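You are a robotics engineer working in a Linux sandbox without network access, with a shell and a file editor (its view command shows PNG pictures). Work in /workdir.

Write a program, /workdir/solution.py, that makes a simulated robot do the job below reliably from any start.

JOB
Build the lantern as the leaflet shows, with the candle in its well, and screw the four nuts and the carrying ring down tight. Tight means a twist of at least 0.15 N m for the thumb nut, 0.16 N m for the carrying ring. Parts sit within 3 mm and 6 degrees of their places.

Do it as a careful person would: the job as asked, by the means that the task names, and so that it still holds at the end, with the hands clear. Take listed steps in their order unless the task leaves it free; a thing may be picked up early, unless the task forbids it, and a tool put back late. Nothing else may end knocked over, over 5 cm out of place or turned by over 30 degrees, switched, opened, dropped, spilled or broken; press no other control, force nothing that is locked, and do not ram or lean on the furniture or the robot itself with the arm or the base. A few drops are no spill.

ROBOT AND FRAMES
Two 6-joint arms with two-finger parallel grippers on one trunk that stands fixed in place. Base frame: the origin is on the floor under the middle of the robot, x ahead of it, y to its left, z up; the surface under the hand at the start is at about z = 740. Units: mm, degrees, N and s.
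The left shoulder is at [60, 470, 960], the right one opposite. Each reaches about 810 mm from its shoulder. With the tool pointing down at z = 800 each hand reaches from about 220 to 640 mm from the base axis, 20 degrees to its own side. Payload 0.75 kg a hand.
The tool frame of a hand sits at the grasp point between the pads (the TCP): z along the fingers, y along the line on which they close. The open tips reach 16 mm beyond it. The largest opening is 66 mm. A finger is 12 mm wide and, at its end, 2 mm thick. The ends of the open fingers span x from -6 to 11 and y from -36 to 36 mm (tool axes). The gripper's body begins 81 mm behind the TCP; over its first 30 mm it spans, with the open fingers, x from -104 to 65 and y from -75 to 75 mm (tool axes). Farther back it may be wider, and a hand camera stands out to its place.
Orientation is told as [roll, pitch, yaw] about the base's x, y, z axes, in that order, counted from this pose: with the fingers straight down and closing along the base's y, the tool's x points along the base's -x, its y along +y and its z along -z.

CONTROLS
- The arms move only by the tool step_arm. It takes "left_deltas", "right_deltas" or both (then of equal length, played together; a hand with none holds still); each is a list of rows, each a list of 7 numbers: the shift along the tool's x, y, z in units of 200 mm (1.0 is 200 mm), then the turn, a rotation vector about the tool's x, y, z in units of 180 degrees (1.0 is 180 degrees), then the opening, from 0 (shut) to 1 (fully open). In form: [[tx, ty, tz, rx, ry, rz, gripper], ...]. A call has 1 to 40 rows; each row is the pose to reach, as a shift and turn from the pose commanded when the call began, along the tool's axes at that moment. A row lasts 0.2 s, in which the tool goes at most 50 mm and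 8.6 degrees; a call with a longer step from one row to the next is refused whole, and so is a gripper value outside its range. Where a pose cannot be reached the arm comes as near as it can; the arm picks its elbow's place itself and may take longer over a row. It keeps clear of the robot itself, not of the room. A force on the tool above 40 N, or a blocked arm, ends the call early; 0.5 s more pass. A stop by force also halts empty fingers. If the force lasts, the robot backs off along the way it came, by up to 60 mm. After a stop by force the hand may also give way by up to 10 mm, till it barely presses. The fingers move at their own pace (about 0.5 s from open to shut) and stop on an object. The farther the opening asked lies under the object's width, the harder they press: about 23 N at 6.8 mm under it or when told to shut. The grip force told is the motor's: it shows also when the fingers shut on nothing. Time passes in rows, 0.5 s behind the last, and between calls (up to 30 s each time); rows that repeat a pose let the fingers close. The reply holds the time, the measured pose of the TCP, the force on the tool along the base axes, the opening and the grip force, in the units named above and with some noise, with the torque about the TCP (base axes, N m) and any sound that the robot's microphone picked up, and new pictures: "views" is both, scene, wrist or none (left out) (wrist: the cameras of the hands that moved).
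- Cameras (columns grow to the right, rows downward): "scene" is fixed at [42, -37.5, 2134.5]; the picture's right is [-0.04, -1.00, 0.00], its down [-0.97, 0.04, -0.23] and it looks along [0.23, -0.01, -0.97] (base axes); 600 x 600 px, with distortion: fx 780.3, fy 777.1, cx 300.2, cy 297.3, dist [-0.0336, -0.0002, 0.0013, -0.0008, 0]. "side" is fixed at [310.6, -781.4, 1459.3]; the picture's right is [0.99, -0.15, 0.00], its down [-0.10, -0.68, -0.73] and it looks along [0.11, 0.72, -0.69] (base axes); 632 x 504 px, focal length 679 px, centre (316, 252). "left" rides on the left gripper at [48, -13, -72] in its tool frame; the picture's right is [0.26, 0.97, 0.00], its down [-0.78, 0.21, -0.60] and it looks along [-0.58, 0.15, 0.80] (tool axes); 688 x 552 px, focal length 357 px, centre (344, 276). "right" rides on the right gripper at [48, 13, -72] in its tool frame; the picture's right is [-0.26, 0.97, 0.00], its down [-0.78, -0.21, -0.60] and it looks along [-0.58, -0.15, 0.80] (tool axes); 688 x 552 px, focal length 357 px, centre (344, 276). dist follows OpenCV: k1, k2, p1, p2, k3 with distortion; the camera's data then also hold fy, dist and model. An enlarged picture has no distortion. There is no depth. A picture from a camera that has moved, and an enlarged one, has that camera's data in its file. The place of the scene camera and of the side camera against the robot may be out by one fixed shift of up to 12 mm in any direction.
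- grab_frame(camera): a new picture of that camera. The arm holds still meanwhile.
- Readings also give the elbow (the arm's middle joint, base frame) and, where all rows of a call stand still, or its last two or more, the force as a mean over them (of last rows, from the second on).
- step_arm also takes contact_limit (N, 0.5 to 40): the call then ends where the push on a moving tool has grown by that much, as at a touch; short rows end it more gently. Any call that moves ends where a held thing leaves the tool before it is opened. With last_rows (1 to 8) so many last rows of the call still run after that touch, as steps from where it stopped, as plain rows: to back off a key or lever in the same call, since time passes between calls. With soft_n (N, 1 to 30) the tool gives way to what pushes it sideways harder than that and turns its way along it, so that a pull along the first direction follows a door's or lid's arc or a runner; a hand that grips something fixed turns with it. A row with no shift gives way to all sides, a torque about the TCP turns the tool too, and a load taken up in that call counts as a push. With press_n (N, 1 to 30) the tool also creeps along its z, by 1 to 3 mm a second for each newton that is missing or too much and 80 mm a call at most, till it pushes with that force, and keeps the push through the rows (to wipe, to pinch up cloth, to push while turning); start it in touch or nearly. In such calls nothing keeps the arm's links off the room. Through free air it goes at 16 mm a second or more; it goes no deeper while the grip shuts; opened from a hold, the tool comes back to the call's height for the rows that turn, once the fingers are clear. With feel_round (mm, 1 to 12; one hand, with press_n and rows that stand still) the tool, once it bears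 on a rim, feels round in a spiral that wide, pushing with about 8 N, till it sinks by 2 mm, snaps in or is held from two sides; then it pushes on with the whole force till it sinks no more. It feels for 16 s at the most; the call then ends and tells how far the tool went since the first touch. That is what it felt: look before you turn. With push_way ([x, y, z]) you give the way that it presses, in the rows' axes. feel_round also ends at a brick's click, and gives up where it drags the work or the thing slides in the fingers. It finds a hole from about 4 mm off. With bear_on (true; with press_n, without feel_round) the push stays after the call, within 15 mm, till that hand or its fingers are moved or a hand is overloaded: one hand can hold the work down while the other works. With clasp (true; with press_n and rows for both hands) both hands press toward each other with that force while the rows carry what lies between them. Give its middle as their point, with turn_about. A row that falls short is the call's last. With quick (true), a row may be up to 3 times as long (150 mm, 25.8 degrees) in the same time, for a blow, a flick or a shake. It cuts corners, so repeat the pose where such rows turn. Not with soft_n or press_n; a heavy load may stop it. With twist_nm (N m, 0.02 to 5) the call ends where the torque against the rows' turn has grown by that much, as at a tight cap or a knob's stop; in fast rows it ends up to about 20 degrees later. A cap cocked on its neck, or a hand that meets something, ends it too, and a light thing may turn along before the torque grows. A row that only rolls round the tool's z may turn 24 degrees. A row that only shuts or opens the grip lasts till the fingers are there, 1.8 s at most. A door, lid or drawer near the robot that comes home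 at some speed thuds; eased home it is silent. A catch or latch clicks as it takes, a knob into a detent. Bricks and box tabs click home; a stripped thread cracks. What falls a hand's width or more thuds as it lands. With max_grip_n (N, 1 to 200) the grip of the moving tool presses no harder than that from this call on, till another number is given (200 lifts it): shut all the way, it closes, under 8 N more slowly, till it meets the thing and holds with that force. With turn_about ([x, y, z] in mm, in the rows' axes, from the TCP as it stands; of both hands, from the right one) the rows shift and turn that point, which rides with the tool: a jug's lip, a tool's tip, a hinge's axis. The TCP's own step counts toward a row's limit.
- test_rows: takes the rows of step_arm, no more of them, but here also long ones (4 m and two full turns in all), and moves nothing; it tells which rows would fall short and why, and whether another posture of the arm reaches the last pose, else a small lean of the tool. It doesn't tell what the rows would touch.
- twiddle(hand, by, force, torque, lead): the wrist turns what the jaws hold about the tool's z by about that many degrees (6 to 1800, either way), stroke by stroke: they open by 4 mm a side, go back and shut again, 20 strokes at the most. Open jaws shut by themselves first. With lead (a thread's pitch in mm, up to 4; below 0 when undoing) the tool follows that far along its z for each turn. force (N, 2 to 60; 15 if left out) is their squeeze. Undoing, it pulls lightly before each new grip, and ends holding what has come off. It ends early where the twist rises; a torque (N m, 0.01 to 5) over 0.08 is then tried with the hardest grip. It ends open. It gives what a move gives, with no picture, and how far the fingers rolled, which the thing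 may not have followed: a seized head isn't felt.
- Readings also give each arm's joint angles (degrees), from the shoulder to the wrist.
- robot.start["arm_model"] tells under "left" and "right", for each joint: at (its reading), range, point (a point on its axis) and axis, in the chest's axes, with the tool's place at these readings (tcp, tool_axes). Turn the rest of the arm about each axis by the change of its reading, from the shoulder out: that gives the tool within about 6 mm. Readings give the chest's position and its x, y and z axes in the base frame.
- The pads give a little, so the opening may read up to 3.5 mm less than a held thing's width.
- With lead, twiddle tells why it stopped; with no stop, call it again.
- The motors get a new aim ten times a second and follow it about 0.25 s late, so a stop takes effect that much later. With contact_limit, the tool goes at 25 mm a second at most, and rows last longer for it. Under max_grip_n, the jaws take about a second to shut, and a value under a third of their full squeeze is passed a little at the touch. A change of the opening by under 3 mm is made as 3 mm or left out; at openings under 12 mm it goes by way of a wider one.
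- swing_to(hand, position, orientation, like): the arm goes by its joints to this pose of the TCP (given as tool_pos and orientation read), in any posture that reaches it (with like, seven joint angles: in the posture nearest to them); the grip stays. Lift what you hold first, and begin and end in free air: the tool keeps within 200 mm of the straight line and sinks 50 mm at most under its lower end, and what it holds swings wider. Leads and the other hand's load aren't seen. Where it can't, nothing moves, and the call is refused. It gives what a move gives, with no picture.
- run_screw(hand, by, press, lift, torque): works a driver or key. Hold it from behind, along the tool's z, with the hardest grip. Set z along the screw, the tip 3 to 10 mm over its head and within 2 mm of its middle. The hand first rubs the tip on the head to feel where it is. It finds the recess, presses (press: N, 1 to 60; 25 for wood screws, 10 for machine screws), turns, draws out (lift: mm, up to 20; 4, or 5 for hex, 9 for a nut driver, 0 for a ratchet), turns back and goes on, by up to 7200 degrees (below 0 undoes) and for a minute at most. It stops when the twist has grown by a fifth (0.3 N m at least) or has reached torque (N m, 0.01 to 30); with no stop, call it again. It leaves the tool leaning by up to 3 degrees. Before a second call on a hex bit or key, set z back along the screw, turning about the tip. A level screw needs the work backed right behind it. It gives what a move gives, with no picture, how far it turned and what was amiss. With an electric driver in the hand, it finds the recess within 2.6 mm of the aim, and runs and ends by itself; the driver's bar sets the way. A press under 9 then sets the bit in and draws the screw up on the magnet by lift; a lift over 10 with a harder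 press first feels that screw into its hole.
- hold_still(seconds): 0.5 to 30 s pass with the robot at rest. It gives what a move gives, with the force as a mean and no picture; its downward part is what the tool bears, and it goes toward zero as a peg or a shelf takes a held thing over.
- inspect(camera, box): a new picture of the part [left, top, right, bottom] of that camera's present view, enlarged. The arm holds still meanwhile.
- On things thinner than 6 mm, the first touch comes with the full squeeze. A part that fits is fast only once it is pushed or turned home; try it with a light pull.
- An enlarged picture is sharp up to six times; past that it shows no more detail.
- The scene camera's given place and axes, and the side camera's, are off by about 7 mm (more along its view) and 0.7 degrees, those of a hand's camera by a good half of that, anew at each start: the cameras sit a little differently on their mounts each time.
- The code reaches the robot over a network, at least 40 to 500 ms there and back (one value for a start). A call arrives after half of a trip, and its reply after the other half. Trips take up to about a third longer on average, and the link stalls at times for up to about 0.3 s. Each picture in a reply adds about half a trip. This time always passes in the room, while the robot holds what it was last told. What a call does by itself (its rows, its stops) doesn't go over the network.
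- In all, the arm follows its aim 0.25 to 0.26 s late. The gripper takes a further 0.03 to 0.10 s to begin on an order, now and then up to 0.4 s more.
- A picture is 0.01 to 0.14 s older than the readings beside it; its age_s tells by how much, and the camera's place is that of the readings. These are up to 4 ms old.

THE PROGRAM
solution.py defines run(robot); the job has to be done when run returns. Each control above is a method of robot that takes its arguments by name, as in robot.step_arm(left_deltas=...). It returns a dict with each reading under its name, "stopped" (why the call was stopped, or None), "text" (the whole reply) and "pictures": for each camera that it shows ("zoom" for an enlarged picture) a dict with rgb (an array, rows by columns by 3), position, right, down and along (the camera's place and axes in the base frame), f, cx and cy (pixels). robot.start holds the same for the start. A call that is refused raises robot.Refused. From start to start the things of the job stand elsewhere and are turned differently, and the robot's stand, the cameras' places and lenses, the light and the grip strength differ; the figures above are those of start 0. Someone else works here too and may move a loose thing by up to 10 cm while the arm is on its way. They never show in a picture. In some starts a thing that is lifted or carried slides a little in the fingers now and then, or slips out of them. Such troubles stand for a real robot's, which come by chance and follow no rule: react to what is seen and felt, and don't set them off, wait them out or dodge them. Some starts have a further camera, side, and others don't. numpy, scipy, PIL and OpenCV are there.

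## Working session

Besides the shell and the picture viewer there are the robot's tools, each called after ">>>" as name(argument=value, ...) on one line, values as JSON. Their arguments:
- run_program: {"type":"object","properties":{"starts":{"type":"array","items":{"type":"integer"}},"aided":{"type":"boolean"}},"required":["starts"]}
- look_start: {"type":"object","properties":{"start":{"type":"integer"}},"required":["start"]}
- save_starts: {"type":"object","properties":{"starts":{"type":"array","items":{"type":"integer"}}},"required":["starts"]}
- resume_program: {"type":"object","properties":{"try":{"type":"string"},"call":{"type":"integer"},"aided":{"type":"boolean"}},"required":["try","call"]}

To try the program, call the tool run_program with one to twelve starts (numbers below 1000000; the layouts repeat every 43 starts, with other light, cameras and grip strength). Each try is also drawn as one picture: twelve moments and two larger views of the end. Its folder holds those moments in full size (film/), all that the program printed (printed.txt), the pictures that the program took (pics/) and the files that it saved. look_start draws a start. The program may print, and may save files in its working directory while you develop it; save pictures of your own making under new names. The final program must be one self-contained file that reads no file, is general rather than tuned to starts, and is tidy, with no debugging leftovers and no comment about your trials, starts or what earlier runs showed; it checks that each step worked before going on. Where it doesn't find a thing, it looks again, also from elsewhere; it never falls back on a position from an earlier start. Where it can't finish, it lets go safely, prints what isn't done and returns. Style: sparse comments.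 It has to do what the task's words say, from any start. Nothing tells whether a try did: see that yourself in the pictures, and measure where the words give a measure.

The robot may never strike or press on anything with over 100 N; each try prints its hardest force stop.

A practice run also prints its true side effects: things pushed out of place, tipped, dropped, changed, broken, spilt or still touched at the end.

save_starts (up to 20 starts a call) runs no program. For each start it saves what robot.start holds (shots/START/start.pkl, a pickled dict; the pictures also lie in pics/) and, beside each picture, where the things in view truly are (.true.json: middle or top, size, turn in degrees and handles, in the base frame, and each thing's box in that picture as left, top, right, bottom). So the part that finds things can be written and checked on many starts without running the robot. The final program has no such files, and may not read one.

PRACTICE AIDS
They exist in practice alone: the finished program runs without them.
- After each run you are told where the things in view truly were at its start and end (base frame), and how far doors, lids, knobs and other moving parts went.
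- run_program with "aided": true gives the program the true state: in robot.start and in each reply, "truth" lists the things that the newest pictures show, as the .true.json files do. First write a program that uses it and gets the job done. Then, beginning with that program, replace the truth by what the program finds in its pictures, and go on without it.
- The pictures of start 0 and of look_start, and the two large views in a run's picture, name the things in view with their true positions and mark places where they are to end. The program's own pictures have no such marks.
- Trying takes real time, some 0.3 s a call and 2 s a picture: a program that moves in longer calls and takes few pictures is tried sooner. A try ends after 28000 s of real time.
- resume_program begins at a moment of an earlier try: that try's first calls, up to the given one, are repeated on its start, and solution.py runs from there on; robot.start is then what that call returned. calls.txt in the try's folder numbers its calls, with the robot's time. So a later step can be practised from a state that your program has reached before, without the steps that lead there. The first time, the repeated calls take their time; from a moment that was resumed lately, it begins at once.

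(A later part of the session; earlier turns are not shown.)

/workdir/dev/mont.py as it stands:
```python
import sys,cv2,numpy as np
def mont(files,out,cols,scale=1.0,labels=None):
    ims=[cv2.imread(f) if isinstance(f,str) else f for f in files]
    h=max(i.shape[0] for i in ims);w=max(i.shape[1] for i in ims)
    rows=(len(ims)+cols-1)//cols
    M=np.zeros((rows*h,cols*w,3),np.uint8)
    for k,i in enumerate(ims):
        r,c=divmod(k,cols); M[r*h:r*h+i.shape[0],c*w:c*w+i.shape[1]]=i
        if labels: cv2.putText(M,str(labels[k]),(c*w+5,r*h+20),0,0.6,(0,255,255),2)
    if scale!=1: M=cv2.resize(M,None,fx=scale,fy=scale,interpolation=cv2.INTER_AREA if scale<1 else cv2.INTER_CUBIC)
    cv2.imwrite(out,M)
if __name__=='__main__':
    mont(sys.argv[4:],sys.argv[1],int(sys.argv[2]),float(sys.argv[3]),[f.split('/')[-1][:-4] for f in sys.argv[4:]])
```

>>> run_program(starts=[0,3,4,8,15,21,27,32], aided=true)

```text
start 0: the program ran to its end; ended at 2022 s after 1185 calls; force stops 0; side effects: ln ring is still touched; picture: runs/025_start0/film.png
truly, at the start (base frame, mm): lantern base middle [433.0, -37.0, 819.0], turned 172.0 degrees; grooved corner post middle [460.0, -180.0, 810.0], turned -90.0 degrees; lantern pane middle [380.0, 150.0, 803.0], turned -90.0 degrees; grooved corner post middle [530.0, -180.0, 810.0], turned 0.0 degrees; lantern pane middle [430.0, 150.0, 803.0], turned -90.0 degrees; grooved corner post middle [460.0, -250.0, 810.0], turned 0.0 degrees; lantern pane middle [480.0, 150.0, 803.0], turned -90.0 degrees; grooved corner post middle [530.0, -250.0, 810.0], turned 90.0 degrees; lantern pane middle [530.0, 150.0, 803.0], turned -90.0 degrees; flameless pillar candle middle [271.0, 254.0, 778.0], turned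 -132.0 degrees; lantern roof middle [497.0, -363.0, 774.0], turned 167.0 degrees; copper cowl middle [418.0, 289.0, 748.0], turned 6.0 degrees; thumb nut middle [316.0, -59.0, 746.0], turned 127.0 degrees; thumb nut middle [268.0, -346.0, 746.0], turned -88.0 degrees; thumb nut middle [237.0, 107.0, 746.0], turned 133.0 degrees; thumb nut middle [270.0, -98.0, 746.0], turned 33.0 degrees
truly, at the end (base frame, mm): lantern base middle [293.0, -8.0, 819.0], turned 175.0 degrees; grooved corner post middle [247.0, 46.0, 819.0], turned -95.0 degrees; lantern pane middle [243.0, -4.0, 821.0], turned -95.0 degrees; grooved corner post middle [239.0, -54.0, 819.0], turned -5.0 degrees; lantern pane middle [289.0, -58.0, 821.0], turned 175.0 degrees; grooved corner post middle [339.0, -62.0, 819.0], turned 85.0 degrees; lantern pane middle [297.0, 42.0, 821.0], turned 176.0 degrees; grooved corner post middle [347.0, 38.0, 819.0], turned 176.0 degrees; lantern pane middle [343.0, -12.0, 821.0], turned -95.0 degrees; flameless pillar candle middle [293.0, -9.0, 797.0], turned -150.0 degrees; lantern roof middle [294.0, -8.0, 913.0], turned 175.0 degrees; copper cowl middle [293.0, -8.0, 931.0], turned -48.0 degrees; thumb nut middle [339.0, -62.0, 893.0], turned 85.0 degrees; thumb nut middle [239.0, -54.0, 893.0], turned -73.0 degrees; thumb nut middle [347.0, 38.0, 893.0], turned 100.0 degrees; thumb nut middle [247.0, 46.0, 893.0], turned 54.0 degrees
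#931 t1639 trouble in enter: the ring did not go in
#1068 t1844 trouble in enter: the ring did not go in
#1183 t2014 trouble in enter: the ring did not go in
Refused('row 2 steps farther than a row can; nothing moved')

start 3: the program ran to its end; ended at 2056 s after 1119 calls; force stops 0; side effects: none; picture: runs/025_start3/film.png
truly, at the start (base frame, mm): lantern base middle [456.0, -52.0, 819.0], turned 7.0 degrees; grooved corner post middle [460.0, -180.0, 810.0], turned -90.0 degrees; lantern pane middle [380.0, 150.0, 803.0], turned -90.0 degrees; grooved corner post middle [530.0, -180.0, 810.0], turned 0.0 degrees; lantern pane middle [430.0, 150.0, 803.0], turned -90.0 degrees; grooved corner post middle [460.0, -250.0, 810.0], turned 0.0 degrees; lantern pane middle [480.0, 150.0, 803.0], turned -90.0 degrees; grooved corner post middle [530.0, -250.0, 810.0], turned 90.0 degrees; lantern pane middle [530.0, 150.0, 803.0], turned -90.0 degrees; flameless pillar candle middle [567.0, 306.0, 778.0], turned 135.0 degrees; lantern roof middle [563.0, -374.0, 774.0], turned 81.0 degrees; copper cowl middle [582.0, -10.0, 748.0], turned 77.0 degrees; thumb nut middle [370.0, -244.0, 746.0], turned 16.0 degrees; thumb nut middle [359.0, -173.0, 746.0], turned 116.0 degrees; thumb nut middle [428.0, 60.0, 746.0], turned -18.0 degrees; thumb nut middle [590.0, -131.0, 746.0], turned 107.0 degrees
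truly, at the end (base frame, mm): lantern base middle [289.0, -80.0, 819.0], turned -11.0 degrees; grooved corner post middle [249.0, -22.0, 819.0], turned -101.0 degrees; lantern pane middle [280.0, -129.0, 821.0], turned -10.0 degrees; grooved corner post middle [231.0, -120.0, 819.0], turned -11.0 degrees; lantern pane middle [240.0, -72.0, 821.0], turned -100.0 degrees; grooved corner post middle [329.0, -139.0, 819.0], turned 79.0 degrees; lantern pane middle [299.0, -31.0, 821.0], turned 170.0 degrees; grooved corner post middle [348.0, -40.0, 819.0], turned 169.0 degrees; lantern pane middle [338.0, -90.0, 821.0], turned -101.0 degrees; flameless pillar candle middle [289.0, -80.0, 797.0], turned 76.0 degrees; lantern roof middle [290.0, -80.0, 913.0], turned 79.0 degrees; copper cowl middle [290.0, -80.0, 931.0], turned 80.0 degrees; thumb nut middle [329.0, -139.0, 893.0], turned 42.0 degrees; thumb nut middle [231.0, -120.0, 893.0], turned 164.0 degrees; thumb nut middle [249.0, -22.0, 893.0], turned -29.0 degrees; thumb nut middle [347.0, -40.0, 893.0], turned 103.0 degrees
#205 t402 trouble in refind: the candle is not where it was
#320 t573 trouble in enter: the candle did not go in
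#450 t774 trouble in enter: the candle did not go in
#597 t996 trouble in lower: the candle did not go home
ValueError('matmul: Input operand 1 has a mismatch in its core dimension 0, with gufunc signature (n?,k),(k,m?)->(n?,m?) (size 3 is different from 4)')

start 4: the program ran to its end; ended at 1525 s after 706 calls; force stops 0; side effects: ln nut3 is still touched; picture: runs/025_start4/film.png
truly, at the start (base frame, mm): lantern base middle [471.0, 46.0, 819.0], turned -103.0 degrees; grooved corner post middle [510.0, -130.0, 810.0], turned -90.0 degrees; lantern pane middle [430.0, 200.0, 803.0], turned -90.0 degrees; grooved corner post middle [580.0, -130.0, 810.0], turned 0.0 degrees; lantern pane middle [480.0, 200.0, 803.0], turned -90.0 degrees; grooved corner post middle [510.0, -200.0, 810.0], turned 0.0 degrees; lantern pane middle [530.0, 200.0, 803.0], turned -90.0 degrees; grooved corner post middle [580.0, -200.0, 810.0], turned 90.0 degrees; lantern pane middle [580.0, 200.0, 803.0], turned -90.0 degrees; flameless pillar candle middle [325.0, 113.0, 778.0], turned -75.0 degrees; lantern roof middle [546.0, -322.0, 774.0], turned 169.0 degrees; copper cowl middle [501.0, 366.0, 748.0], turned 105.0 degrees; thumb nut middle [357.0, -293.0, 746.0], turned -114.0 degrees; thumb nut middle [357.0, -91.0, 746.0], turned 64.0 degrees; thumb nut middle [588.0, -12.0, 746.0], turned -159.0 degrees; thumb nut middle [292.0, -141.0, 746.0], turned 89.0 degrees
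truly, at the end (base frame, mm): lantern base middle [294.0, 31.0, 819.0], turned -105.0 degrees; grooved corner post middle [259.0, 93.0, 819.0], turned -105.0 degrees; lantern pane middle [246.0, 44.0, 821.0], turned -105.0 degrees; grooved corner post middle [233.0, -4.0, 819.0], turned -15.0 degrees; lantern pane middle [281.0, -17.0, 821.0], turned 165.0 degrees; grooved corner post middle [356.0, 67.0, 819.0], turned 164.0 degrees; lantern pane middle [343.0, 19.0, 821.0], turned -105.0 degrees; grooved corner post middle [330.0, -30.0, 819.0], turned 75.0 degrees; lantern pane middle [307.0, 80.0, 821.0], turned 165.0 degrees; flameless pillar candle middle [294.0, 33.0, 797.0], turned -104.0 degrees; lantern roof middle [294.0, 32.0, 913.0], turned 165.0 degrees; copper cowl middle [294.0, 31.0, 931.0], turned 45.0 degrees; thumb nut middle [329.0, -30.0, 893.0], turned -110.0 degrees; thumb nut middle [259.0, 93.0, 893.0], turned 65.0 degrees; thumb nut middle [402.0, 53.0, 936.0], turned 40.0 degrees; thumb nut middle [233.0, -4.0, 893.0], turned 98.0 degrees
#202 t423 trouble in install: the post does not sit in its place
#287 t603 trouble in install: the pane does not sit in its place
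#381 t801 trouble in install: the pane does not sit in its place
Refused('row 1 steps farther than a row can; nothing moved')

start 8: the program ran to its end; ended at 1581 s after 1046 calls; force stops 0; side effects: ln pane1 is still touched; ln pane2 is still touched; picture: runs/025_start8/film.png
truly, at the start (base frame, mm): lantern base middle [424.0, 20.0, 819.0], turned -84.0 degrees; grooved corner post middle [510.0, -130.0, 810.0], turned -90.0 degrees; lantern pane middle [430.0, 200.0, 803.0], turned -90.0 degrees; grooved corner post middle [580.0, -130.0, 810.0], turned 0.0 degrees; lantern pane middle [480.0, 200.0, 803.0], turned -90.0 degrees; grooved corner post middle [510.0, -200.0, 810.0], turned 0.0 degrees; lantern pane middle [530.0, 200.0, 803.0], turned -90.0 degrees; grooved corner post middle [580.0, -200.0, 810.0], turned 90.0 degrees; lantern pane middle [580.0, 200.0, 803.0], turned -90.0 degrees; flameless pillar candle middle [468.0, 354.0, 778.0], turned -155.0 degrees; lantern roof middle [521.0, -323.0, 774.0], turned -84.0 degrees; copper cowl middle [555.0, 312.0, 748.0], turned -115.0 degrees; thumb nut middle [304.0, 87.0, 746.0], turned 133.0 degrees; thumb nut middle [578.0, 85.0, 746.0], turned 72.0 degrees; thumb nut middle [389.0, -203.0, 746.0], turned 22.0 degrees; thumb nut middle [360.0, -375.0, 746.0], turned 86.0 degrees
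truly, at the end (base frame, mm): lantern base middle [308.0, -30.0, 819.0], turned -90.0 degrees; grooved corner post middle [258.0, 21.0, 819.0], turned -91.0 degrees; lantern pane middle [112.0, 666.0, 1111.0], turned 18.0 degrees; grooved corner post middle [258.0, -79.0, 819.0], turned 0.0 degrees; lantern pane middle [114.0, 667.0, 1096.0], turned 18.0 degrees; grooved corner post middle [358.0, -80.0, 819.0], turned 90.0 degrees; lantern pane middle [534.0, 200.0, 803.0], turned -90.0 degrees; grooved corner post middle [358.0, 20.0, 819.0], turned 180.0 degrees; lantern pane middle [580.0, 200.0, 803.0], turned -90.0 degrees; flameless pillar candle middle [307.0, -29.0, 797.0], turned 160.0 degrees; lantern roof middle [521.0, -323.0, 774.0], turned -84.0 degrees; copper cowl middle [555.0, 312.0, 748.0], turned -115.0 degrees; thumb nut middle [304.0, 87.0, 746.0], turned 133.0 degrees; thumb nut middle [578.0, 85.0, 746.0], turned 72.0 degrees; thumb nut middle [389.0, -203.0, 746.0], turned 22.0 degrees; thumb nut middle [360.0, -375.0, 746.0], turned 86.0 degrees
#251 t440 trouble in lower: the pane did not go home
#258 t452 trouble in peek: the rack was not seen
#268 t466 trouble in enter: the pane is not in the fingers
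#376 t623 trouble in refind: the pane is not where it was
#482 t778 trouble in refind: the pane is not where it was
#616 t972 trouble in install: the pane was not found
#752 t1161 trouble in install: the pane was not found
#779 t1183 trouble in refind: the pane is not where it was
#913 t1374 trouble in install: the pane was not found
#980 t1464 trouble in install: the pane was not grasped
#989 t1480 trouble in refind: the pane is not where it was
#1045 t1573 trouble in lower: the pane did not go home
NOT DONE pane t1581 []

start 15: the program ran to its end; ended at 1971 s after 1004 calls; force stops 0; side effects: none; picture: runs/025_start15/film.png
truly, at the start (base frame, mm): lantern base middle [389.0, 38.0, 819.0], turned 133.0 degrees; grooved corner post middle [510.0, -130.0, 810.0], turned -90.0 degrees; lantern pane middle [430.0, 200.0, 803.0], turned -90.0 degrees; grooved corner post middle [580.0, -130.0, 810.0], turned 0.0 degrees; lantern pane middle [480.0, 200.0, 803.0], turned -90.0 degrees; grooved corner post middle [510.0, -200.0, 810.0], turned 0.0 degrees; lantern pane middle [530.0, 200.0, 803.0], turned -90.0 degrees; grooved corner post middle [580.0, -200.0, 810.0], turned 90.0 degrees; lantern pane middle [580.0, 200.0, 803.0], turned -90.0 degrees; flameless pillar candle middle [521.0, 311.0, 778.0], turned -135.0 degrees; lantern roof middle [469.0, -329.0, 774.0], turned -89.0 degrees; copper cowl middle [546.0, 74.0, 748.0], turned 78.0 degrees; thumb nut middle [275.0, -289.0, 746.0], turned 137.0 degrees; thumb nut middle [400.0, -130.0, 746.0], turned 158.0 degrees; thumb nut middle [592.0, -299.0, 746.0], turned -55.0 degrees; thumb nut middle [648.0, -180.0, 746.0], turned -85.0 degrees
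truly, at the end (base frame, mm): lantern base middle [309.0, 48.0, 819.0], turned 76.0 degrees; grooved corner post middle [273.0, 108.0, 819.0], turned -104.0 degrees; lantern pane middle [261.0, 60.0, 821.0], turned -104.0 degrees; grooved corner post middle [248.0, 11.0, 819.0], turned -16.0 degrees; lantern pane middle [297.0, -1.0, 821.0], turned 166.0 degrees; grooved corner post middle [369.0, 84.0, 819.0], turned 166.0 degrees; lantern pane middle [321.0, 96.0, 821.0], turned 166.0 degrees; grooved corner post middle [346.0, -13.0, 819.0], turned 76.0 degrees; lantern roof middle [309.0, 48.0, 913.0], turned -14.0 degrees; copper cowl middle [309.0, 47.0, 931.0], turned 50.0 degrees; thumb nut middle [248.0, 11.0, 893.0], turned 144.0 degrees; thumb nut middle [345.0, -13.0, 893.0], turned 141.0 degrees; thumb nut middle [272.0, 108.0, 893.0], turned -77.0 degrees; thumb nut middle [369.0, 84.0, 893.0], turned -63.0 degrees; carrying ring middle [393.0, -138.0, 749.0], turned 61.0 degrees; brass candle cup middle [350.0, 655.0, 757.0], turned -90.0 degrees
#340 t639 trouble in install: the pane does not sit in its place
#358 t676 trouble in install: the pane does not sit in its place
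#435 t833 trouble in install: the pane does not sit in its place
#455 t871 trouble in install: the pane does not sit in its place
#473 t906 trouble in install: the pane does not sit in its place
#489 t939 trouble in install: the pane does not sit in its place
#525 t1006 trouble in lower: the pane did not go home
#545 t1045 trouble in install: the pane does not sit in its place
#995 t1948 trouble in refind: the ring is not where it was
Refused('row 8 steps farther than a row can; nothing moved')

start 21: the program ran to its end; ended at 850 s after 475 calls; force stops 1, the hardest at 40 N; side effects: ln pane1 is still touched; picture: runs/025_start21/film.png
truly, at the start (base frame, mm): lantern base middle [391.0, -8.0, 819.0], turned 0.0 degrees; grooved corner post middle [510.0, -130.0, 810.0], turned -90.0 degrees; lantern pane middle [430.0, 200.0, 803.0], turned -90.0 degrees; grooved corner post middle [580.0, -130.0, 810.0], turned 0.0 degrees; lantern pane middle [480.0, 200.0, 803.0], turned -90.0 degrees; grooved corner post middle [510.0, -200.0, 810.0], turned 0.0 degrees; lantern pane middle [530.0, 200.0, 803.0], turned -90.0 degrees; grooved corner post middle [580.0, -200.0, 810.0], turned 90.0 degrees; lantern pane middle [580.0, 200.0, 803.0], turned -90.0 degrees; flameless pillar candle middle [300.0, 251.0, 778.0], turned -58.0 degrees; lantern roof middle [484.0, -314.0, 774.0], turned -8.0 degrees; copper cowl middle [347.0, 343.0, 748.0], turned -86.0 degrees; thumb nut middle [510.0, -24.0, 746.0], turned -67.0 degrees; thumb nut middle [285.0, 66.0, 746.0], turned -123.0 degrees; thumb nut middle [622.0, 87.0, 746.0], turned 105.0 degrees; thumb nut middle [306.0, -182.0, 746.0], turned 126.0 degrees
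truly, at the end (base frame, mm): lantern base middle [307.0, -38.0, 819.0], turned 8.0 degrees; grooved corner post middle [251.0, 4.0, 819.0], turned -83.0 degrees; lantern pane middle [305.0, 334.0, 815.0], turned -104.0 degrees; grooved corner post middle [265.0, -94.0, 824.0], turned 16.0 degrees; lantern pane middle [484.0, 200.0, 803.0], turned -90.0 degrees; grooved corner post middle [364.0, -80.0, 819.0], turned 98.0 degrees; lantern pane middle [530.0, 200.0, 803.0], turned -90.0 degrees; grooved corner post middle [350.0, 18.0, 819.0], turned -171.0 degrees; lantern pane middle [580.0, 200.0, 803.0], turned -90.0 degrees; flameless pillar candle middle [307.0, -39.0, 797.0], turned -82.0 degrees; lantern roof middle [484.0, -314.0, 774.0], turned -8.0 degrees; copper cowl middle [347.0, 343.0, 748.0], turned -86.0 degrees; thumb nut middle [510.0, -24.0, 746.0], turned -67.0 degrees; thumb nut middle [285.0, 66.0, 746.0], turned -123.0 degrees; thumb nut middle [622.0, 87.0, 746.0], turned 105.0 degrees; thumb nut middle [306.0, -182.0, 746.0], turned 126.0 degrees
#352 t620 trouble in enter: the pane did not go in
Refused('row 3 steps farther than a row can; nothing moved')

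start 27: the program ran to its end; ended at 1158 s after 642 calls; force stops 0; side effects: none; picture: runs/025_start27/film.png
truly, at the start (base frame, mm): lantern base middle [318.0, -13.0, 819.0], turned 54.0 degrees; grooved corner post middle [460.0, -80.0, 810.0], turned -90.0 degrees; lantern pane middle [380.0, 250.0, 803.0], turned -90.0 degrees; grooved corner post middle [530.0, -80.0, 810.0], turned 0.0 degrees; lantern pane middle [430.0, 250.0, 803.0], turned -90.0 degrees; grooved corner post middle [460.0, -150.0, 810.0], turned 0.0 degrees; lantern pane middle [480.0, 250.0, 803.0], turned -90.0 degrees; grooved corner post middle [530.0, -150.0, 810.0], turned 90.0 degrees; lantern pane middle [530.0, 250.0, 803.0], turned -90.0 degrees; flameless pillar candle middle [270.0, 154.0, 778.0], turned 36.0 degrees; lantern roof middle [530.0, -285.0, 774.0], turned 91.0 degrees; copper cowl middle [265.0, 305.0, 748.0], turned -145.0 degrees; thumb nut middle [388.0, -187.0, 746.0], turned -110.0 degrees; thumb nut middle [259.0, -171.0, 746.0], turned -33.0 degrees; thumb nut middle [474.0, -21.0, 746.0], turned 163.0 degrees; thumb nut middle [406.0, -254.0, 746.0], turned -31.0 degrees
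truly, at the end (base frame, mm): lantern base middle [304.0, -1.0, 819.0], turned 53.0 degrees; grooved corner post middle [294.0, 69.0, 819.0], turned -125.0 degrees; lantern pane middle [334.0, 40.0, 821.0], turned -37.0 degrees; grooved corner post middle [234.0, -11.0, 819.0], turned -36.0 degrees; lantern pane middle [264.0, 29.0, 821.0], turned -127.0 degrees; grooved corner post middle [314.0, -71.0, 819.0], turned 53.0 degrees; lantern pane middle [344.0, -31.0, 821.0], turned -127.0 degrees; grooved corner post middle [374.0, 9.0, 819.0], turned 143.0 degrees; lantern pane middle [274.0, -40.0, 821.0], turned 143.0 degrees; flameless pillar candle middle [304.0, 0.0, 797.0], turned 29.0 degrees; lantern roof middle [304.0, -1.0, 913.0], turned 144.0 degrees; copper cowl middle [305.0, -1.0, 931.0], turned 119.0 degrees; thumb nut middle [294.0, 69.0, 893.0], turned -102.0 degrees; thumb nut middle [234.0, -11.0, 893.0], turned -34.0 degrees; thumb nut middle [374.0, 9.0, 893.0], turned 169.0 degrees; thumb nut middle [314.0, -71.0, 893.0], turned -10.0 degrees
#89 t145 trouble in install: the post has moved
#637 t1146 trouble in install: the ring does not sit in its place
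ValueError('matmul: Input operand 1 has a mismatch in its core dimension 0, with gufunc signature (n?,k),(k,m?)->(n?,m?) (size 3 is different from 4)')

start 32: the program ran to its end; ended at 1733 s after 1012 calls; force stops 0; side effects: none; picture: runs/025_start32/film.png
truly, at the start (base frame, mm): lantern base middle [323.0, -62.0, 819.0], turned 101.0 degrees; grooved corner post middle [460.0, -180.0, 810.0], turned -90.0 degrees; lantern pane middle [380.0, 150.0, 803.0], turned -90.0 degrees; grooved corner post middle [530.0, -180.0, 810.0], turned 0.0 degrees; lantern pane middle [430.0, 150.0, 803.0], turned -90.0 degrees; grooved corner post middle [460.0, -250.0, 810.0], turned 0.0 degrees; lantern pane middle [480.0, 150.0, 803.0], turned -90.0 degrees; grooved corner post middle [530.0, -250.0, 810.0], turned 90.0 degrees; lantern pane middle [530.0, 150.0, 803.0], turned -90.0 degrees; flameless pillar candle middle [270.0, 331.0, 778.0], turned 61.0 degrees; lantern roof middle [383.0, -367.0, 774.0], turned -94.0 degrees; copper cowl middle [529.0, 6.0, 748.0], turned 158.0 degrees; thumb nut middle [232.0, -380.0, 746.0], turned -161.0 degrees; thumb nut middle [457.0, -6.0, 746.0], turned 88.0 degrees; thumb nut middle [443.0, -58.0, 746.0], turned -94.0 degrees; thumb nut middle [542.0, -314.0, 746.0], turned 168.0 degrees
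truly, at the end (base frame, mm): lantern base middle [292.0, -21.0, 819.0], turned 95.0 degrees; grooved corner post middle [239.0, 24.0, 819.0], turned -85.0 degrees; lantern pane middle [368.0, 140.0, 761.0], turned -88.0 degrees; grooved corner post middle [247.0, -75.0, 819.0], turned 6.0 degrees; lantern pane middle [434.0, 150.0, 803.0], turned -90.0 degrees; grooved corner post middle [347.0, -67.0, 819.0], turned 96.0 degrees; lantern pane middle [480.0, 150.0, 803.0], turned -90.0 degrees; grooved corner post middle [338.0, 33.0, 819.0], turned -174.0 degrees; lantern pane middle [530.0, 150.0, 803.0], turned -90.0 degrees; flameless pillar candle middle [292.0, -21.0, 797.0], turned 37.0 degrees; lantern roof middle [383.0, -367.0, 774.0], turned -94.0 degrees; copper cowl middle [529.0, 6.0, 748.0], turned 158.0 degrees; thumb nut middle [232.0, -380.0, 746.0], turned -161.0 degrees; thumb nut middle [457.0, -6.0, 746.0], turned 88.0 degrees; thumb nut middle [443.0, -58.0, 746.0], turned -94.0 degrees; thumb nut middle [542.0, -314.0, 746.0], turned 168.0 degrees
#299 t543 trouble in lower: the pane did not go home
#420 t760 trouble in enter: the pane did not go in
#535 t960 trouble in enter: the pane did not go in
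#641 t1138 trouble in enter: the pane did not go in
#747 t1315 trouble in enter: the pane did not go in
#874 t1521 trouble in enter: the pane did not go in
#932 t1612 trouble in put_back: the pane does not sit in its place
#938 t1627 trouble in refind: the pane is not where it was
#956 t1650 trouble in refind: the pane is not where it was
#974 t1674 trouble in refind: the pane is not where it was
#992 t1698 trouble in refind: the pane is not where it was
#1011 t1724 trouble in refind: the pane is not where it was
NOT DONE pane t1733 []
```

View /workdir/runs/025_start0/film.png

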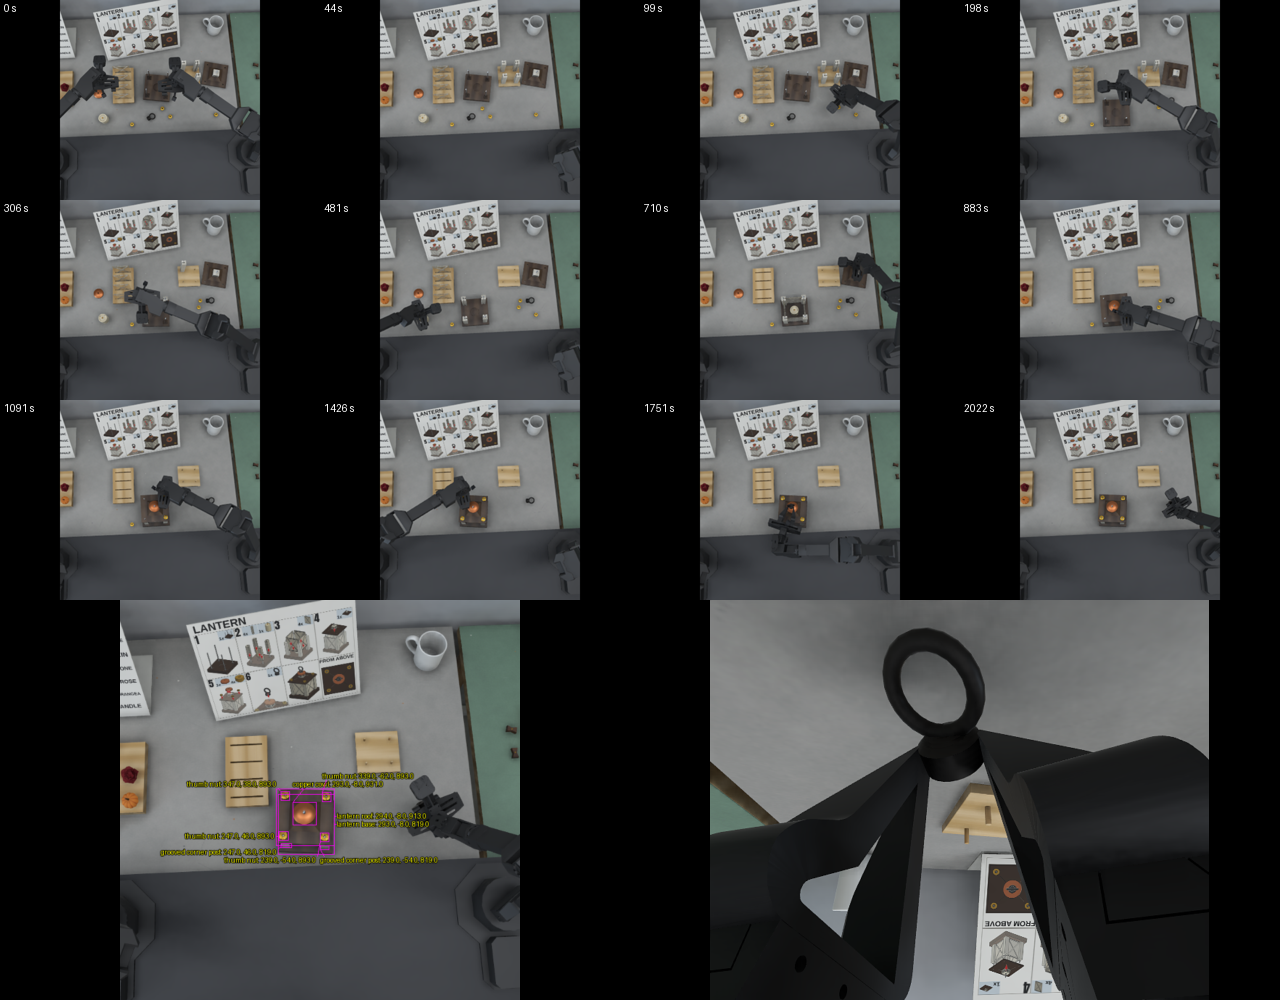

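```bash
cd /workdir; for s in 3 27; do grep -A14 Traceback runs/025_start$s/log.txt | tail -8; done; for s in 0 4 15 21; do echo == $s; grep -B3 -A24 REFUSED runs/025_start$s/log.txt | cut -c1-220 | grep -v '^    [a-z]' | head -24; done
```

```text
  File "/workdir/dev/hj.py", line 68, in adv
    tag=s.unfinished()[0].kind if s.sited else 'prep'; _adv(s); checkpoint(s,tag)
                                                       ~~~~^^^
  File "/workdir/dev/sol.py", line 2117, in advance
    self.screw(started[0])
    ~~~~~~~~~~^^^^^^^^^^^^
  File "/workdir/dev/hj.py", line 37, in g
    try: return f(s,*a,**k)
  File "/workdir/dev/hj.py", line 68, in adv
    tag=s.unfinished()[0].kind if s.sited else 'prep'; _adv(s); checkpoint(s,tag)
                                                       ~~~~^^^
  File "/workdir/dev/sol.py", line 2117, in advance
    self.screw(started[0])
    ~~~~~~~~~~^^^^^^^^^^^^
  File "/workdir/dev/hj.py", line 37, in g
    try: return f(s,*a,**k)
== 0
  > put_back right ring
    > set_down right ring 
#1184 [3558] R  35r [-160.9, 317.7, 106.9, -71.9, -35.6, 129.8, 0.0] -> t2022.3 [324.9, -311.6, 798.9] [-7.8, -28.1, 32.2] F[0.7, -0.1, 0.8] M[0.03, 0.0, 0.01] gap 21.5 g22.8
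#1185 [3565] R  12r [-17.2, 1.3, 16.1, 3.7, -7.4, -62.2, 0.0] REFUSED row 2 steps farther than a row can; nothing moved
Traceback (most recent call last):
  File "/workdir/dev/hj.py", line 103, in finish
  File "/workdir/dev/sol.py", line 2125, in build
  File "/workdir/dev/hj.py", line 37, in g
  File "/workdir/dev/sol.py", line 2098, in recover
  File "/workdir/dev/sol.py", line 2091, in free_hands
  File "/workdir/dev/hj.py", line 37, in g
  File "/workdir/dev/sol.py", line 2075, in put_back
  File "/workdir/dev/hj.py", line 37, in g
== 4
#703 [2269] L  2r [0.0, 0.0, 0.0, 0.0, 0.0, 0.0, 0.0] -> t1514.8 [580.4, -4.4, 760.9] [5.6, 40.1, 155.6] F[-0.86, 1.69, 1.0] M[0.01, 0.04, 0.01] gap 19.9 g32.6
#704 [2270] L  3r [21.8, 2.3, -24.6, -0.0, 0.3, -0.0, 0.0] -> t1516.3 [577.9, -2.8, 773.0] [5.5, 39.3, 155.6] F[5.3, -5.3, -2.2] M[-0.01, -0.02, -0.01] gap 19.9 g33.3
#705 [2272] L  35r [-23.0, 42.6, -246.4, -65.8, 26.6, 143.8, 0.0] -> t1524.2 [408.9, 51.4, 955.1] [-27.9, 11.9, -19.3] F[5.3, -3.7, -0.4] M[-0.01, -0.04, 0.03] gap 19.9 g32.9
#706 [2280] L  22r [-158.5, 173.8, -145.7, -68.1, -24.5, 21.4, 0.0] REFUSED row 1 steps farther than a row can; nothing moved
Traceback (most recent call last):
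  File "/workdir/dev/hj.py", line 103, in finish
  File "/workdir/dev/sol.py", line 2125, in build
  File "/workdir/dev/hj.py", line 68, in adv
  File "/workdir/dev/sol.py", line 2119, in advance
  File "/workdir/dev/hj.py", line 37, in g
  File "/workdir/dev/sol.py", line 1919, in install
  File "/workdir/dev/sol.py", line 1928, in insert
  File "/workdir/dev/sol.py", line 1558, in travel
== 15
  DISCOVER ring True [392.0, -132.0, 748.0] ring:0.89/97
  > ferry ring
    PLAN ring right cost 5.2 tilt 18/0 camz 0.00 w6 spot [0.0, 1.0, 44.0] to [349.0, -137.0, 755.0]
#1004 [3214] R  35r [-346.9, 368.8, 71.1, -17.1, 10.8, 4.8, 19.0] REFUSED row 8 steps farther than a row can; nothing moved
Traceback (most recent call last):
  File "/workdir/dev/hj.py", line 103, in finish
  File "/workdir/dev/sol.py", line 2125, in build
  File "/workdir/dev/hj.py", line 68, in adv
  File "/workdir/dev/sol.py", line 2119, in advance
  File "/workdir/dev/hj.py", line 37, in g
  File "/workdir/dev/sol.py", line 1915, in install
  File "/workdir/dev/hj.py", line 37, in g
  File "/workdir/dev/sol.py", line 1848, in ferry
== 21
#473 [1145] L  25r [-0.2, 19.8, -17.7, -3.4, -3.3, -2.0, 0.0] -> t848.9 [323.2, 301.8, 843.4] [-74.2, 73.0, -144.7] F[1.3, -1.8, -1.6] M[0.0, 0.03, 0.01] gap 1.9 g33.0
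      ! stops so far: 1, the hardest at 40 N
      LOOK pane:0.80/30 | at [316.2, 283.8, 801.3] y98 true [305.0, 334.0, 815.0] z755.0 y-104 t68
#475 [1152] L  35r [5.4, -50.1, 42.6, 7.2, 6.5, 5.4, 0.0] REFUSED row 3 steps farther than a row can; nothing moved
Traceback (most recent call last):
  File "/workdir/dev/hj.py", line 103, in finish
  File "/workdir/dev/sol.py", line 2125, in build
  File "/workdir/dev/hj.py", line 37, in g
  File "/workdir/dev/sol.py", line 2098, in recover
  File "/workdir/dev/sol.py", line 2091, in free_hands
  File "/workdir/dev/hj.py", line 37, in g
  File "/workdir/dev/sol.py", line 2073, in put_back
  File "/workdir/dev/sol.py", line 1931, in insert
```

```bash
cd /workdir; grep -A40 Traceback runs/025_start27/log.txt | tail -14; W=170 dev/lg 025_start0 835 935
```

```text
    ~~~~~~~~~~^^^^^^^^^^^^
  File "/workdir/dev/hj.py", line 37, in g
    try: return f(s,*a,**k)
                ~^^^^^^^^^^
  File "/workdir/dev/sol.py", line 2037, in screw
    self.approach(arm, body, self.stroke_start(arm, seat, clear))
                             ~~~~~~~~~~~~~~~~~^^^^^^^^^^^^^^^^^^
  File "/workdir/dev/sol.py", line 2027, in stroke_start
    askew = wrap(yaw_of(arm.pose_at(q) @ TOOL_DOWN) - yaw_of(body.T) - 68, 180) + 68
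                        ~~~~~~~~~~~~~~~^~~~~~~~~~~
ValueError: matmul: Input operand 1 has a mismatch in its core dimension 0, with gufunc signature (n?,k),(k,m?)->(n?,m?) (size 3 is different from 4)

CAL left [-0.44  0.08  0.29 -1.24  2.78  1.12] wrist [ 0.6  -0.08 -1.3  -0.14 -0.1   0.  ] cam [-0.42 -6.64  4.9   0.08 -0.15  0.41]
CAL right [ 0.76  0.12 -0.04 -0.49 -3.56  2.61] wrist [ 1.62  0.65 -0.7   0.05 -0.02  0.02] cam [-1.78 -0.32 -5.05  0.11 -0.05  0.28]
836 LOOK base+:0.74/109(s21) board:0.98/125(s26) rack:0.95/42 ring:0.46/69 | miss [2.1,3.4,12.1,2.3,-2.5,0] 
836 > enter right ring ring
840 LOOK base+:0.68/94 board:0.98/107 rack:1.00/48 ring:0.33/70!(s24) | miss [2,0.8,0.7,0.1,0.4,-0] 
840 LOOK base+:0.66/92 board:0.97/107 rack:0.98/48 ring:0.51/74(s19) | miss [4.6,0.7,6.1,8.3,-2.2,0] 
843 LOOK base+:0.50/26! board:1.00/50 ring:0.50/74 | miss [2.6,0.4,6.7,0.2,-0.9,0] 
845 LOOK base+:0.70/44 board:1.00/37 ring:0.61/74 | miss [4.2,-0.8,17.5,-0,-0.5,-0] 
848 LOOK base+:0.70/20 board:1.00/43 ring:0.59/73 | miss [3.2,-0.4,7.7,0.3,-0.5,0] 
850 LOOK base+:0.65/20 board:0.97/38 ring:0.69/72 | miss [1.9,1.2,8.2,1.9,-1,0] 
852 LOOK base+:0.84/38 board:1.00/25 ring:0.65/72 | miss [3.2,1.1,20.1,2.6,-1,-0] 
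856 LOOK base+:0.80/15 ring:0.76/70 | miss [3.4,0.9,7.8,-1.1,0.5,0] 
858 LOOK base+:0.63/27 ring:0.71/70 | miss [3.7,1.3,15.9,-0.8,1.3,0] 
861 LOOK base+:0.65/17! board:1.00/22 ring:0.62/72(s14) | miss [3.7,-0.6,8.2,0.4,-0.9,-0] 
863 LOOK base+:0.80/15 board:0.94/17 ring:0.68/73 | miss [1.9,0,7.3,0,-0.8,-0] 
865 LOOK base+:0.82/33 ring:0.78/72 | miss [1.7,-0.4,20.3,-0.7,0.8,-0] 
869 LOOK base+:0.70/20 board:0.95/22 ring:0.77/71 | miss [2.3,-1.3,7.9,-1.3,0.6,0] 
871 LOOK base+:0.74/34 ring:0.77/71 | miss [2.8,-0.9,16.9,-1.4,1.5,0] 
874 LOOK base+:0.73/26 board:0.97/37 ring:0.77/71 | miss [2.7,-0.3,7.8,-0.1,0.2,-0] 
876 LOOK base+:0.72/47 board:0.96/23 ring:0.77/71 | miss [4.1,-0.8,19.7,-0.4,0.5,-0] 
880 LOOK base+:0.74/27 board:0.97/39 ring:0.76/71 | miss [2.6,-1.1,7.9,-0.1,-0.2,0] 
882 LOOK base+:0.81/26 board:0.97/39 ring:0.75/71 | miss [2.6,-0.9,7.8,-0.6,-0.3,0] 
884 LOOK base+:0.75/55 board:1.00/26 ring:0.75/71 | miss [4.6,0.5,21.3,-0.7,-0.4,-0] 
888 LOOK base+:0.55/29 board:0.97/38 ring:0.75/71 | miss [5.8,-0.3,7.9,-0.9,0.4,-0] 
890 LOOK base+:0.85/47 board:1.00/25 ring:0.76/71 | miss [5.9,0.2,17.6,-1.2,1.2,-0] 
893 LOOK base+:0.76/34 board:0.98/50 ring:0.76/71 | miss [5,0.2,8.2,-0.2,-0.4,0] 
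895 LOOK base+:0.87/30 board:1.00/48 ring:0.76/71 | miss [3.3,0.7,8.2,-0.3,-0.4,-0] 
897 LOOK base+:0.81/58 board:1.00/34 ring:0.77/71 | miss [4.6,0.2,21.9,-0.3,-0.6,0] 
901 LOOK base+:0.70/33 board:0.98/41 ring:0.79/71 | miss [6.1,-1.3,8.1,-0.5,0.6,-0] 
903 LOOK base+:0.60/47 board:0.96/28 ring:0.79/71 | miss [7.9,-0.5,18.9,-1,0.9,-0] 
906 LOOK base+:0.64/28 board:0.98/48 ring:0.77/71 | miss [2.5,0.3,8,-0.4,-0.1,0] 
908 LOOK base+:0.77/48 board:1.00/35 ring:0.80/71 | miss [3.4,1.1,20.5,-0.5,-0.2,-0] 
913 LOOK base+:0.80/35 board:0.98/50 ring:0.80/71 | miss [4.2,-0.1,8.1,-0.2,0,-0] 
915 LOOK base+:0.62/32 board:0.98/49 ring:0.75/71 | miss [4,-0.1,8.1,-0.6,-0.2,-0] 
917 LOOK base+:0.70/47 board:1.00/37 ring:0.79/71 | miss [5.6,-0.5,17.8,-0.3,0.2,-0] 
920 LOOK base+:0.60/25 board:0.98/47 ring:0.87/71 | miss [0.3,0.5,7,0.1,0,-0] 
922 LOOK base+:0.59/22 board:0.98/47 ring:0.82/71 | miss [0.6,-0.1,5.9,-0.6,-0,0] 
924 LOOK base+:0.70/47 board:1.00/33 ring:0.83/71 | miss [1.5,1.7,20.4,-0.6,0.4,0] 
928 LOOK base+:0.64/22 board:0.98/55 ring:0.82/71 | miss [-0.2,-0.8,5.9,-0.5,0.5,-0] 
930 LOOK base+:0.67/43 board:1.00/42 ring:0.80/71 | miss [1.4,-0.1,16.8,-0.3,0.9,-0] 
930 TROUBLE the ring did not go in
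930 > recover
930 > put_back right ring
930 > set_down right ring 
932 LOOK base+:0.57/166 rack:0.77/86 ring:0.82/71 | at [345.3,-315,772.1] y9 
```

```bash
cd /workdir; for s in 0 3 4 8 15 21 27 32; do echo "== $s: $(grep CHECKPOINT runs/025_start$s/log.txt | awk '{printf "%s:%s:%s ",$2,$3,$4}')"; grep TIGHTEN runs/025_start$s/log.txt | tr -d ' \n'; echo; done
```

```text
== 0: 40:t58.6:prep 104:t175.2:prep 137:t236.9:post 162:t281.1:post 237:t403.8:post 271:t467.1:post 290:t501.9:candle 313:t542.8:pane 351:t611.3:pane 372:t651.8:pane 396:t695.1:pane 437:t761.5:roof 458:t800.2:cowl 475:t832.5:nut 540:t958.4:nut 571:t1001.6:nut 641:t1132.9:nut 672:t1176.9:nut 742:t1325.9:nut 772:t1366.6:nut 828:t1484.2:nut 956:t1684.1:ring 970:t1703.6:ring 
TIGHTEN0.263TIGHTEN0.203TIGHTEN0.193TIGHTEN0.230
== 3: 37:t62.5:prep 61:t118.9:prep 104:t203.8:post 137:t266.3:post 176:t340.7:post 201:t388.7:post 606:t1016.0:candle 629:t1063.2:pane 652:t1113.4:pane 674:t1156.4:pane 696:t1199.1:pane 718:t1242.5:roof 740:t1279.6:cowl 758:t1313.3:nut 830:t1469.4:nut 847:t1500.5:nut 913:t1640.5:nut 932:t1679.4:nut 1000:t1826.1:nut 1030:t1875.3:nut 1091:t2006.5:nut 1119:t2054.9:ring 
TIGHTEN0.213TIGHTEN0.243TIGHTEN0.253TIGHTEN0.243
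== 4: 37:t65.5:prep 93:t197.5:prep 136:t288.5:post 176:t370.7:post 207:t439.3:post 237:t498.4:post 257:t540.5:candle 303:t635.4:pane 326:t683.5:pane 361:t755.7:pane 406:t855.9:pane 429:t903.4:roof 449:t946.2:cowl 480:t1005.4:nut 549:t1152.8:nut 567:t1184.2:nut 626:t1326.1:nut 644:t1364.0:nut 697:t1498.1:nut 
TIGHTEN0.253TIGHTEN0.263TIGHTEN0.290
== 8: 37:t54.6:prep 58:t103.2:prep 91:t165.4:post 125:t223.2:post 158:t277.9:post 186:t325.4:post 207:t363.4:candle 

== 15: 41:t65.9:prep 63:t112.8:prep 111:t204.7:post 132:t248.9:post 160:t299.8:post 198:t370.9:post 220:t414.7:candle 243:t460.6:pane 374:t707.8:pane 399:t763.9:pane 575:t1100.5:pane 598:t1144.8:roof 619:t1185.8:cowl 637:t1219.9:nut 701:t1352.4:nut 717:t1382.0:nut 779:t1516.6:nut 807:t1564.2:nut 878:t1715.0:nut 903:t1761.1:nut 977:t1913.9:nut 
TIGHTEN0.260TIGHTEN0.303TIGHTEN0.260TIGHTEN0.243
== 21: 37:t58.4:prep 57:t105.5:prep 98:t184.2:post 125:t232.4:post 172:t312.7:post 202:t364.9:post 222:t405.0:candle 

== 27: 37:t52.4:prep 37:t52.4:prep 65:t105.3:post 87:t141.0:post 109:t179.3:post 137:t225.8:post 155:t259.9:candle 177:t299.1:pane 198:t334.6:pane 220:t375.8:pane 245:t418.4:pane 269:t459.4:roof 289:t495.3:cowl 313:t535.7:nut 373:t653.3:nut 388:t677.0:nut 456:t802.2:nut 474:t828.6:nut 531:t947.4:nut 550:t979.9:nut 615:t1107.1:nut 642:t1158.3:ring 
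TIGHTEN0.237TIGHTEN0.227TIGHTEN0.287TIGHTEN0.290
== 32: 42:t63.1:prep 62:t110.9:prep 93:t171.8:post 119:t220.7:post 183:t328.0:post 211:t382.2:post 238:t429.5:candle 
```

```bash
cd /workdir; W=190 dev/lg 025_start0 828 860 -s; python3 dev/mont.py view/a.png 3 0.75 runs/025_start0/v0836.jpg runs/025_start0/v0843.jpg runs/025_start0/v0888.jpg runs/025_start0/v0903.jpg runs/025_start0/v0922.jpg runs/025_start0/v0928.jpg
```

```text
#828  L 5r [2.7,-0.3,-47.7,0.1,0.1,-0.8,31] -> t1484.2 [339.3,30.8,943.6] [0,1.2,66.9] F[1,-1,-1.5] M[-0.08,-0.01,0.02] gap 31.0 g0.1
CHECKPOINT 828 t1484.2 nut
> install ring
PLAN ring right cost 11.2 tilt 34/65 camz 0.91 w24 spot [0,0,6] to [284,-10,943]
#829  L 28r [-485.8,442.3,-190.6,-6.7,-11,46.4,31] -> t1490.5 [120.8,658.4,1114.5] [6.1,-6.5,20.4] F[0.3,1.9,1.5] M[-0.02,-0.02,-0.02] gap 31.0 g0.1
#830  R 26r [-42.3,434.5,289.1,-45.1,-19.3,-108.6,48] -> t1496.4 [340,-311.9,789.3] [3.6,-32.5,94.2] F[0.9,-0.4,0.8] M[0.07,0.06,0.09] gap 47.8 g0.1
LOOK base+:0.60/468 board:1.00/24 rack:0.69/108 ring:0.46/76 | at [345.6,-321,748.3] y9 
#832  R 3r [9.8,-3.2,21.5,3.8,0.4,-2.4,48] -> t1498.0 [342.2,-307.6,765.8] [-1.5,-32.2,97] F[-0.2,-0.4,1.4] M[0.07,0.01,0.06] gap 47.8 g0.1
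#833  R 3r [3.6,-1.1,1.9,0.5,-0,0.2,48] -> t1499.3 [342,-308.4,762.1] [-1.6,-32.1,96.9] F[0.8,1.1,1.7] M[0.07,0.09,0.08] gap 47.8 g0.0
#834  R 2r [0,0,0,0,0,0,0] -> t1501.0 [342.3,-309.1,761.7] [-1.8,-32.3,96.8] F[0.26,0.28,1.84] M[-0.08,-0.06,0] gap 21.5 g22.8
#835  R 3r [-15.9,-2.7,-23.5,0.8,-0.4,-0.5,0] -> t1502.2 [342.2,-309.3,783.2] [-2.1,-32.2,96.9] F[2.1,-0.5,-3.6] M[-0.08,-0.05,-0.05] gap 21.5 g22.9
#836  R 27r [-362,30.9,18.6,21.3,85.8,-69.6,0] -> t1508.4 [272.4,0.8,964.5] [-3,67.7,157.7] F[-0.1,0.5,0.9] M[-0.06,0.03,-0.1] gap 21.5 g22.5
LOOK base+:0.74/109(s21) board:0.98/125(s26) rack:0.95/42 ring:0.46/69 | miss [2.1,3.4,12.1,2.3,-2.5,0] 
> enter right ring ring
#838  R 2r [2,-0.2,2.4,-1.1,3,-2.1,0] -> t1510.0 [274.9,-0.3,961.5] [3.4,70.4,164] F[-0.4,-4.4,-0.3] M[0.09,0.08,0.06] gap 21.5 g22.3
#839  R 2r [-0.6,-0.1,-4.2,0.1,-0.4,0.1,0] -> t1511.0 [273.5,-0.2,962.4] [3.4,70.5,163.7] F[-0.4,-3.9,-0.6] M[0.04,0.01,0.06] gap 21.5 g23.0
#840  R 15r [-10.7,1.2,6.8,-0.4,-0.5,-0.6,0] -> t1514.7 [274.2,0.6,952.4] [4.6,70,165.2] F[0.6,2.3,2.4] M[0.02,-0.05,0.04] gap 21.5 g22.2
LOOK base+:0.68/94 board:0.98/107 rack:1.00/48 ring:0.33/70!(s24) | miss [2,0.8,0.7,0.1,0.4,-0] 
LOOK base+:0.66/92 board:0.97/107 rack:0.98/48 ring:0.51/74(s19) | miss [4.6,0.7,6.1,8.3,-2.2,0] 
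#843  R 12r [-7.8,-0,2.6,0.7,8.6,-0.3,0] -> t1518.7 [274.8,-1,949.8] [7.4,78.9,168.2] F[-0.2,-3.1,5.1] M[0,-0.04,0.04] gap 21.5 g22.0
LOOK base+:0.50/26! board:1.00/50 ring:0.50/74 | miss [2.6,0.4,6.7,0.2,-0.9,0] 
#845  R 4r [32.9,-1.3,-7.6,0.3,0.5,2,0] -> t1520.5 [274.7,1.1,960.2] [10.4,79.2,171.4] F[0.9,-0.4,-2.4] M[0.05,0.05,0.06] gap 21.5 g22.6
LOOK base+:0.70/44 board:1.00/37 ring:0.61/74 | miss [4.2,-0.8,17.5,-0,-0.5,-0] 
#847  R 2r [-11.1,3.1,0.6,0.3,-0,-0.8,0] -> t1522.0 [273.1,-2,953.9] [10.2,79.4,171.3] F[-0.7,3.9,-1.3] M[-0.07,-0.04,-0.06] gap 21.5 g22.2
#848  R 16r [-21.2,0.5,4,-0.6,0,-2,0] -> t1525.9 [274.8,-0.2,949.8] [11.2,79.5,172.5] F[0.6,-1.5,4.2] M[0,-0.04,0.09] gap 21.5 g22.4
LOOK base+:0.70/20 board:1.00/43 ring:0.59/73 | miss [3.2,-0.4,7.7,0.3,-0.5,0] 
#850  R 9r [-1,-0,3.5,0.2,0.6,0,0] -> t1528.8 [274.7,-1.5,949.4] [10.6,80.2,171.9] F[-0.3,1.8,6.7] M[-0.02,-0.1,-0.09] gap 21.5 g21.9
LOOK base+:0.65/20 board:0.97/38 ring:0.69/72 | miss [1.9,1.2,8.2,1.9,-1,0] 
#852  R 4r [34.6,-1.5,-7.2,0.3,0.6,2.6,0] -> t1530.7 [274.8,-0.1,961.4] [12,80.5,173.2] F[-0.3,1.2,-2.6] M[-0.02,0.05,0.06] gap 21.5 g22.3
LOOK base+:0.84/38 board:1.00/25 ring:0.65/72 | miss [3.2,1.1,20.1,2.6,-1,-0] 
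#854  R 2r [-21.7,2.4,6,-0.2,3.5,-1.3,0] -> t1532.2 [276.5,-0.7,957.6] [8.7,83.4,170.1] F[-0.1,0.5,0.1] M[0.03,0.08,0.09] gap 21.5 g22.5
#855  R 2r [-4.8,1,-2.8,0.1,-0.1,-0.6,0] -> t1533.2 [274.5,-1.4,953.5] [13,83.5,174.5] F[0,0.3,0.2] M[0.04,0.02,0.07] gap 21.5 g22.5
#856  R 17r [-12.9,-1.7,1.8,0.5,-0.7,-0.7,0] -> t1537.3 [275.5,0.5,948.7] [13.7,84,175.8] F[0.7,1.2,8.1] M[-0.02,-0.13,0.08] gap 21.5 g22.3
LOOK base+:0.80/15 ring:0.76/70 | miss [3.4,0.9,7.8,-1.1,0.5,0] 
#858  R 4r [34.9,-2.3,-5.3,0.4,1.1,2.4,0] -> t1539.1 [275.2,0.5,956.1] [20.6,84.1,-177.3] F[-0.3,0.4,-3] M[0.03,0.07,0.05] gap 21.5 g22.1
LOOK base+:0.63/27 ring:0.71/70 | miss [3.7,1.3,15.9,-0.8,1.3,0] 
#860  R 2r [-8.7,2.8,4.9,0.1,-1.3,0.6,0] -> t1540.6 [275.5,-1,952.8] [10.2,83.3,172.3] F[-0.2,3.8,-2.2] M[-0.05,-0.09,-0.07] gap 21.5 g22.3[ WARN:0@0.007] global loadsave.cpp:275 findDecoder imread_('runs/025_start0/v0836.jpg'): can't open/read file: check file path/integrity
[ WARN:0@0.007] global loadsave.cpp:275 findDecoder imread_('runs/025_start0/v0843.jpg'): can't open/read file: check file path/integrity
[ WARN:0@0.007] global loadsave.cpp:275 findDecoder imread_('runs/025_start0/v0888.jpg'): can't open/read file: check file path/integrity
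[ WARN:0@0.007] global loadsave.cpp:275 findDecoder imread_('runs/025_start0/v0903.jpg'): can't open/read file: check file path/integrity
[ WARN:0@0.007] global loadsave.cpp:275 findDecoder imread_('runs/025_start0/v0922.jpg'): can't open/read file: check file path/integrity
[ WARN:0@0.007] global loadsave.cpp:275 findDecoder imread_('runs/025_start0/v0928.jpg'): can't open/read file: check file path/integrity
Traceback (most recent call last):
  File "/workdir/dev/mont.py", line 13, in <module>
    mont(sys.argv[4:],sys.argv[1],int(sys.argv[2]),float(sys.argv[3]),[f.split('/')[-1][:-4] for f in sys.argv[4:]])
    ~~~~^^^^^^^^^^^^^^^^^^^^^^^^^^^^^^^^^^^^^^^^^^^^^^^^^^^^^^^^^^^^^^^^^^^^^^^^^^^^^^^^^^^^^^^^^^^^^^^^^^^^^^^^^^^^
  File "/workdir/dev/mont.py", line 4, in mont
    h=max(i.shape[0] for i in ims);w=max(i.shape[1] for i in ims)
  File "/workdir/dev/mont.py", line 4, in <genexpr>
    h=max(i.shape[0] for i in ims);w=max(i.shape[1] for i in ims)
          ^^^^^^^
AttributeError: 'NoneType' object has no attribute 'shape'
```

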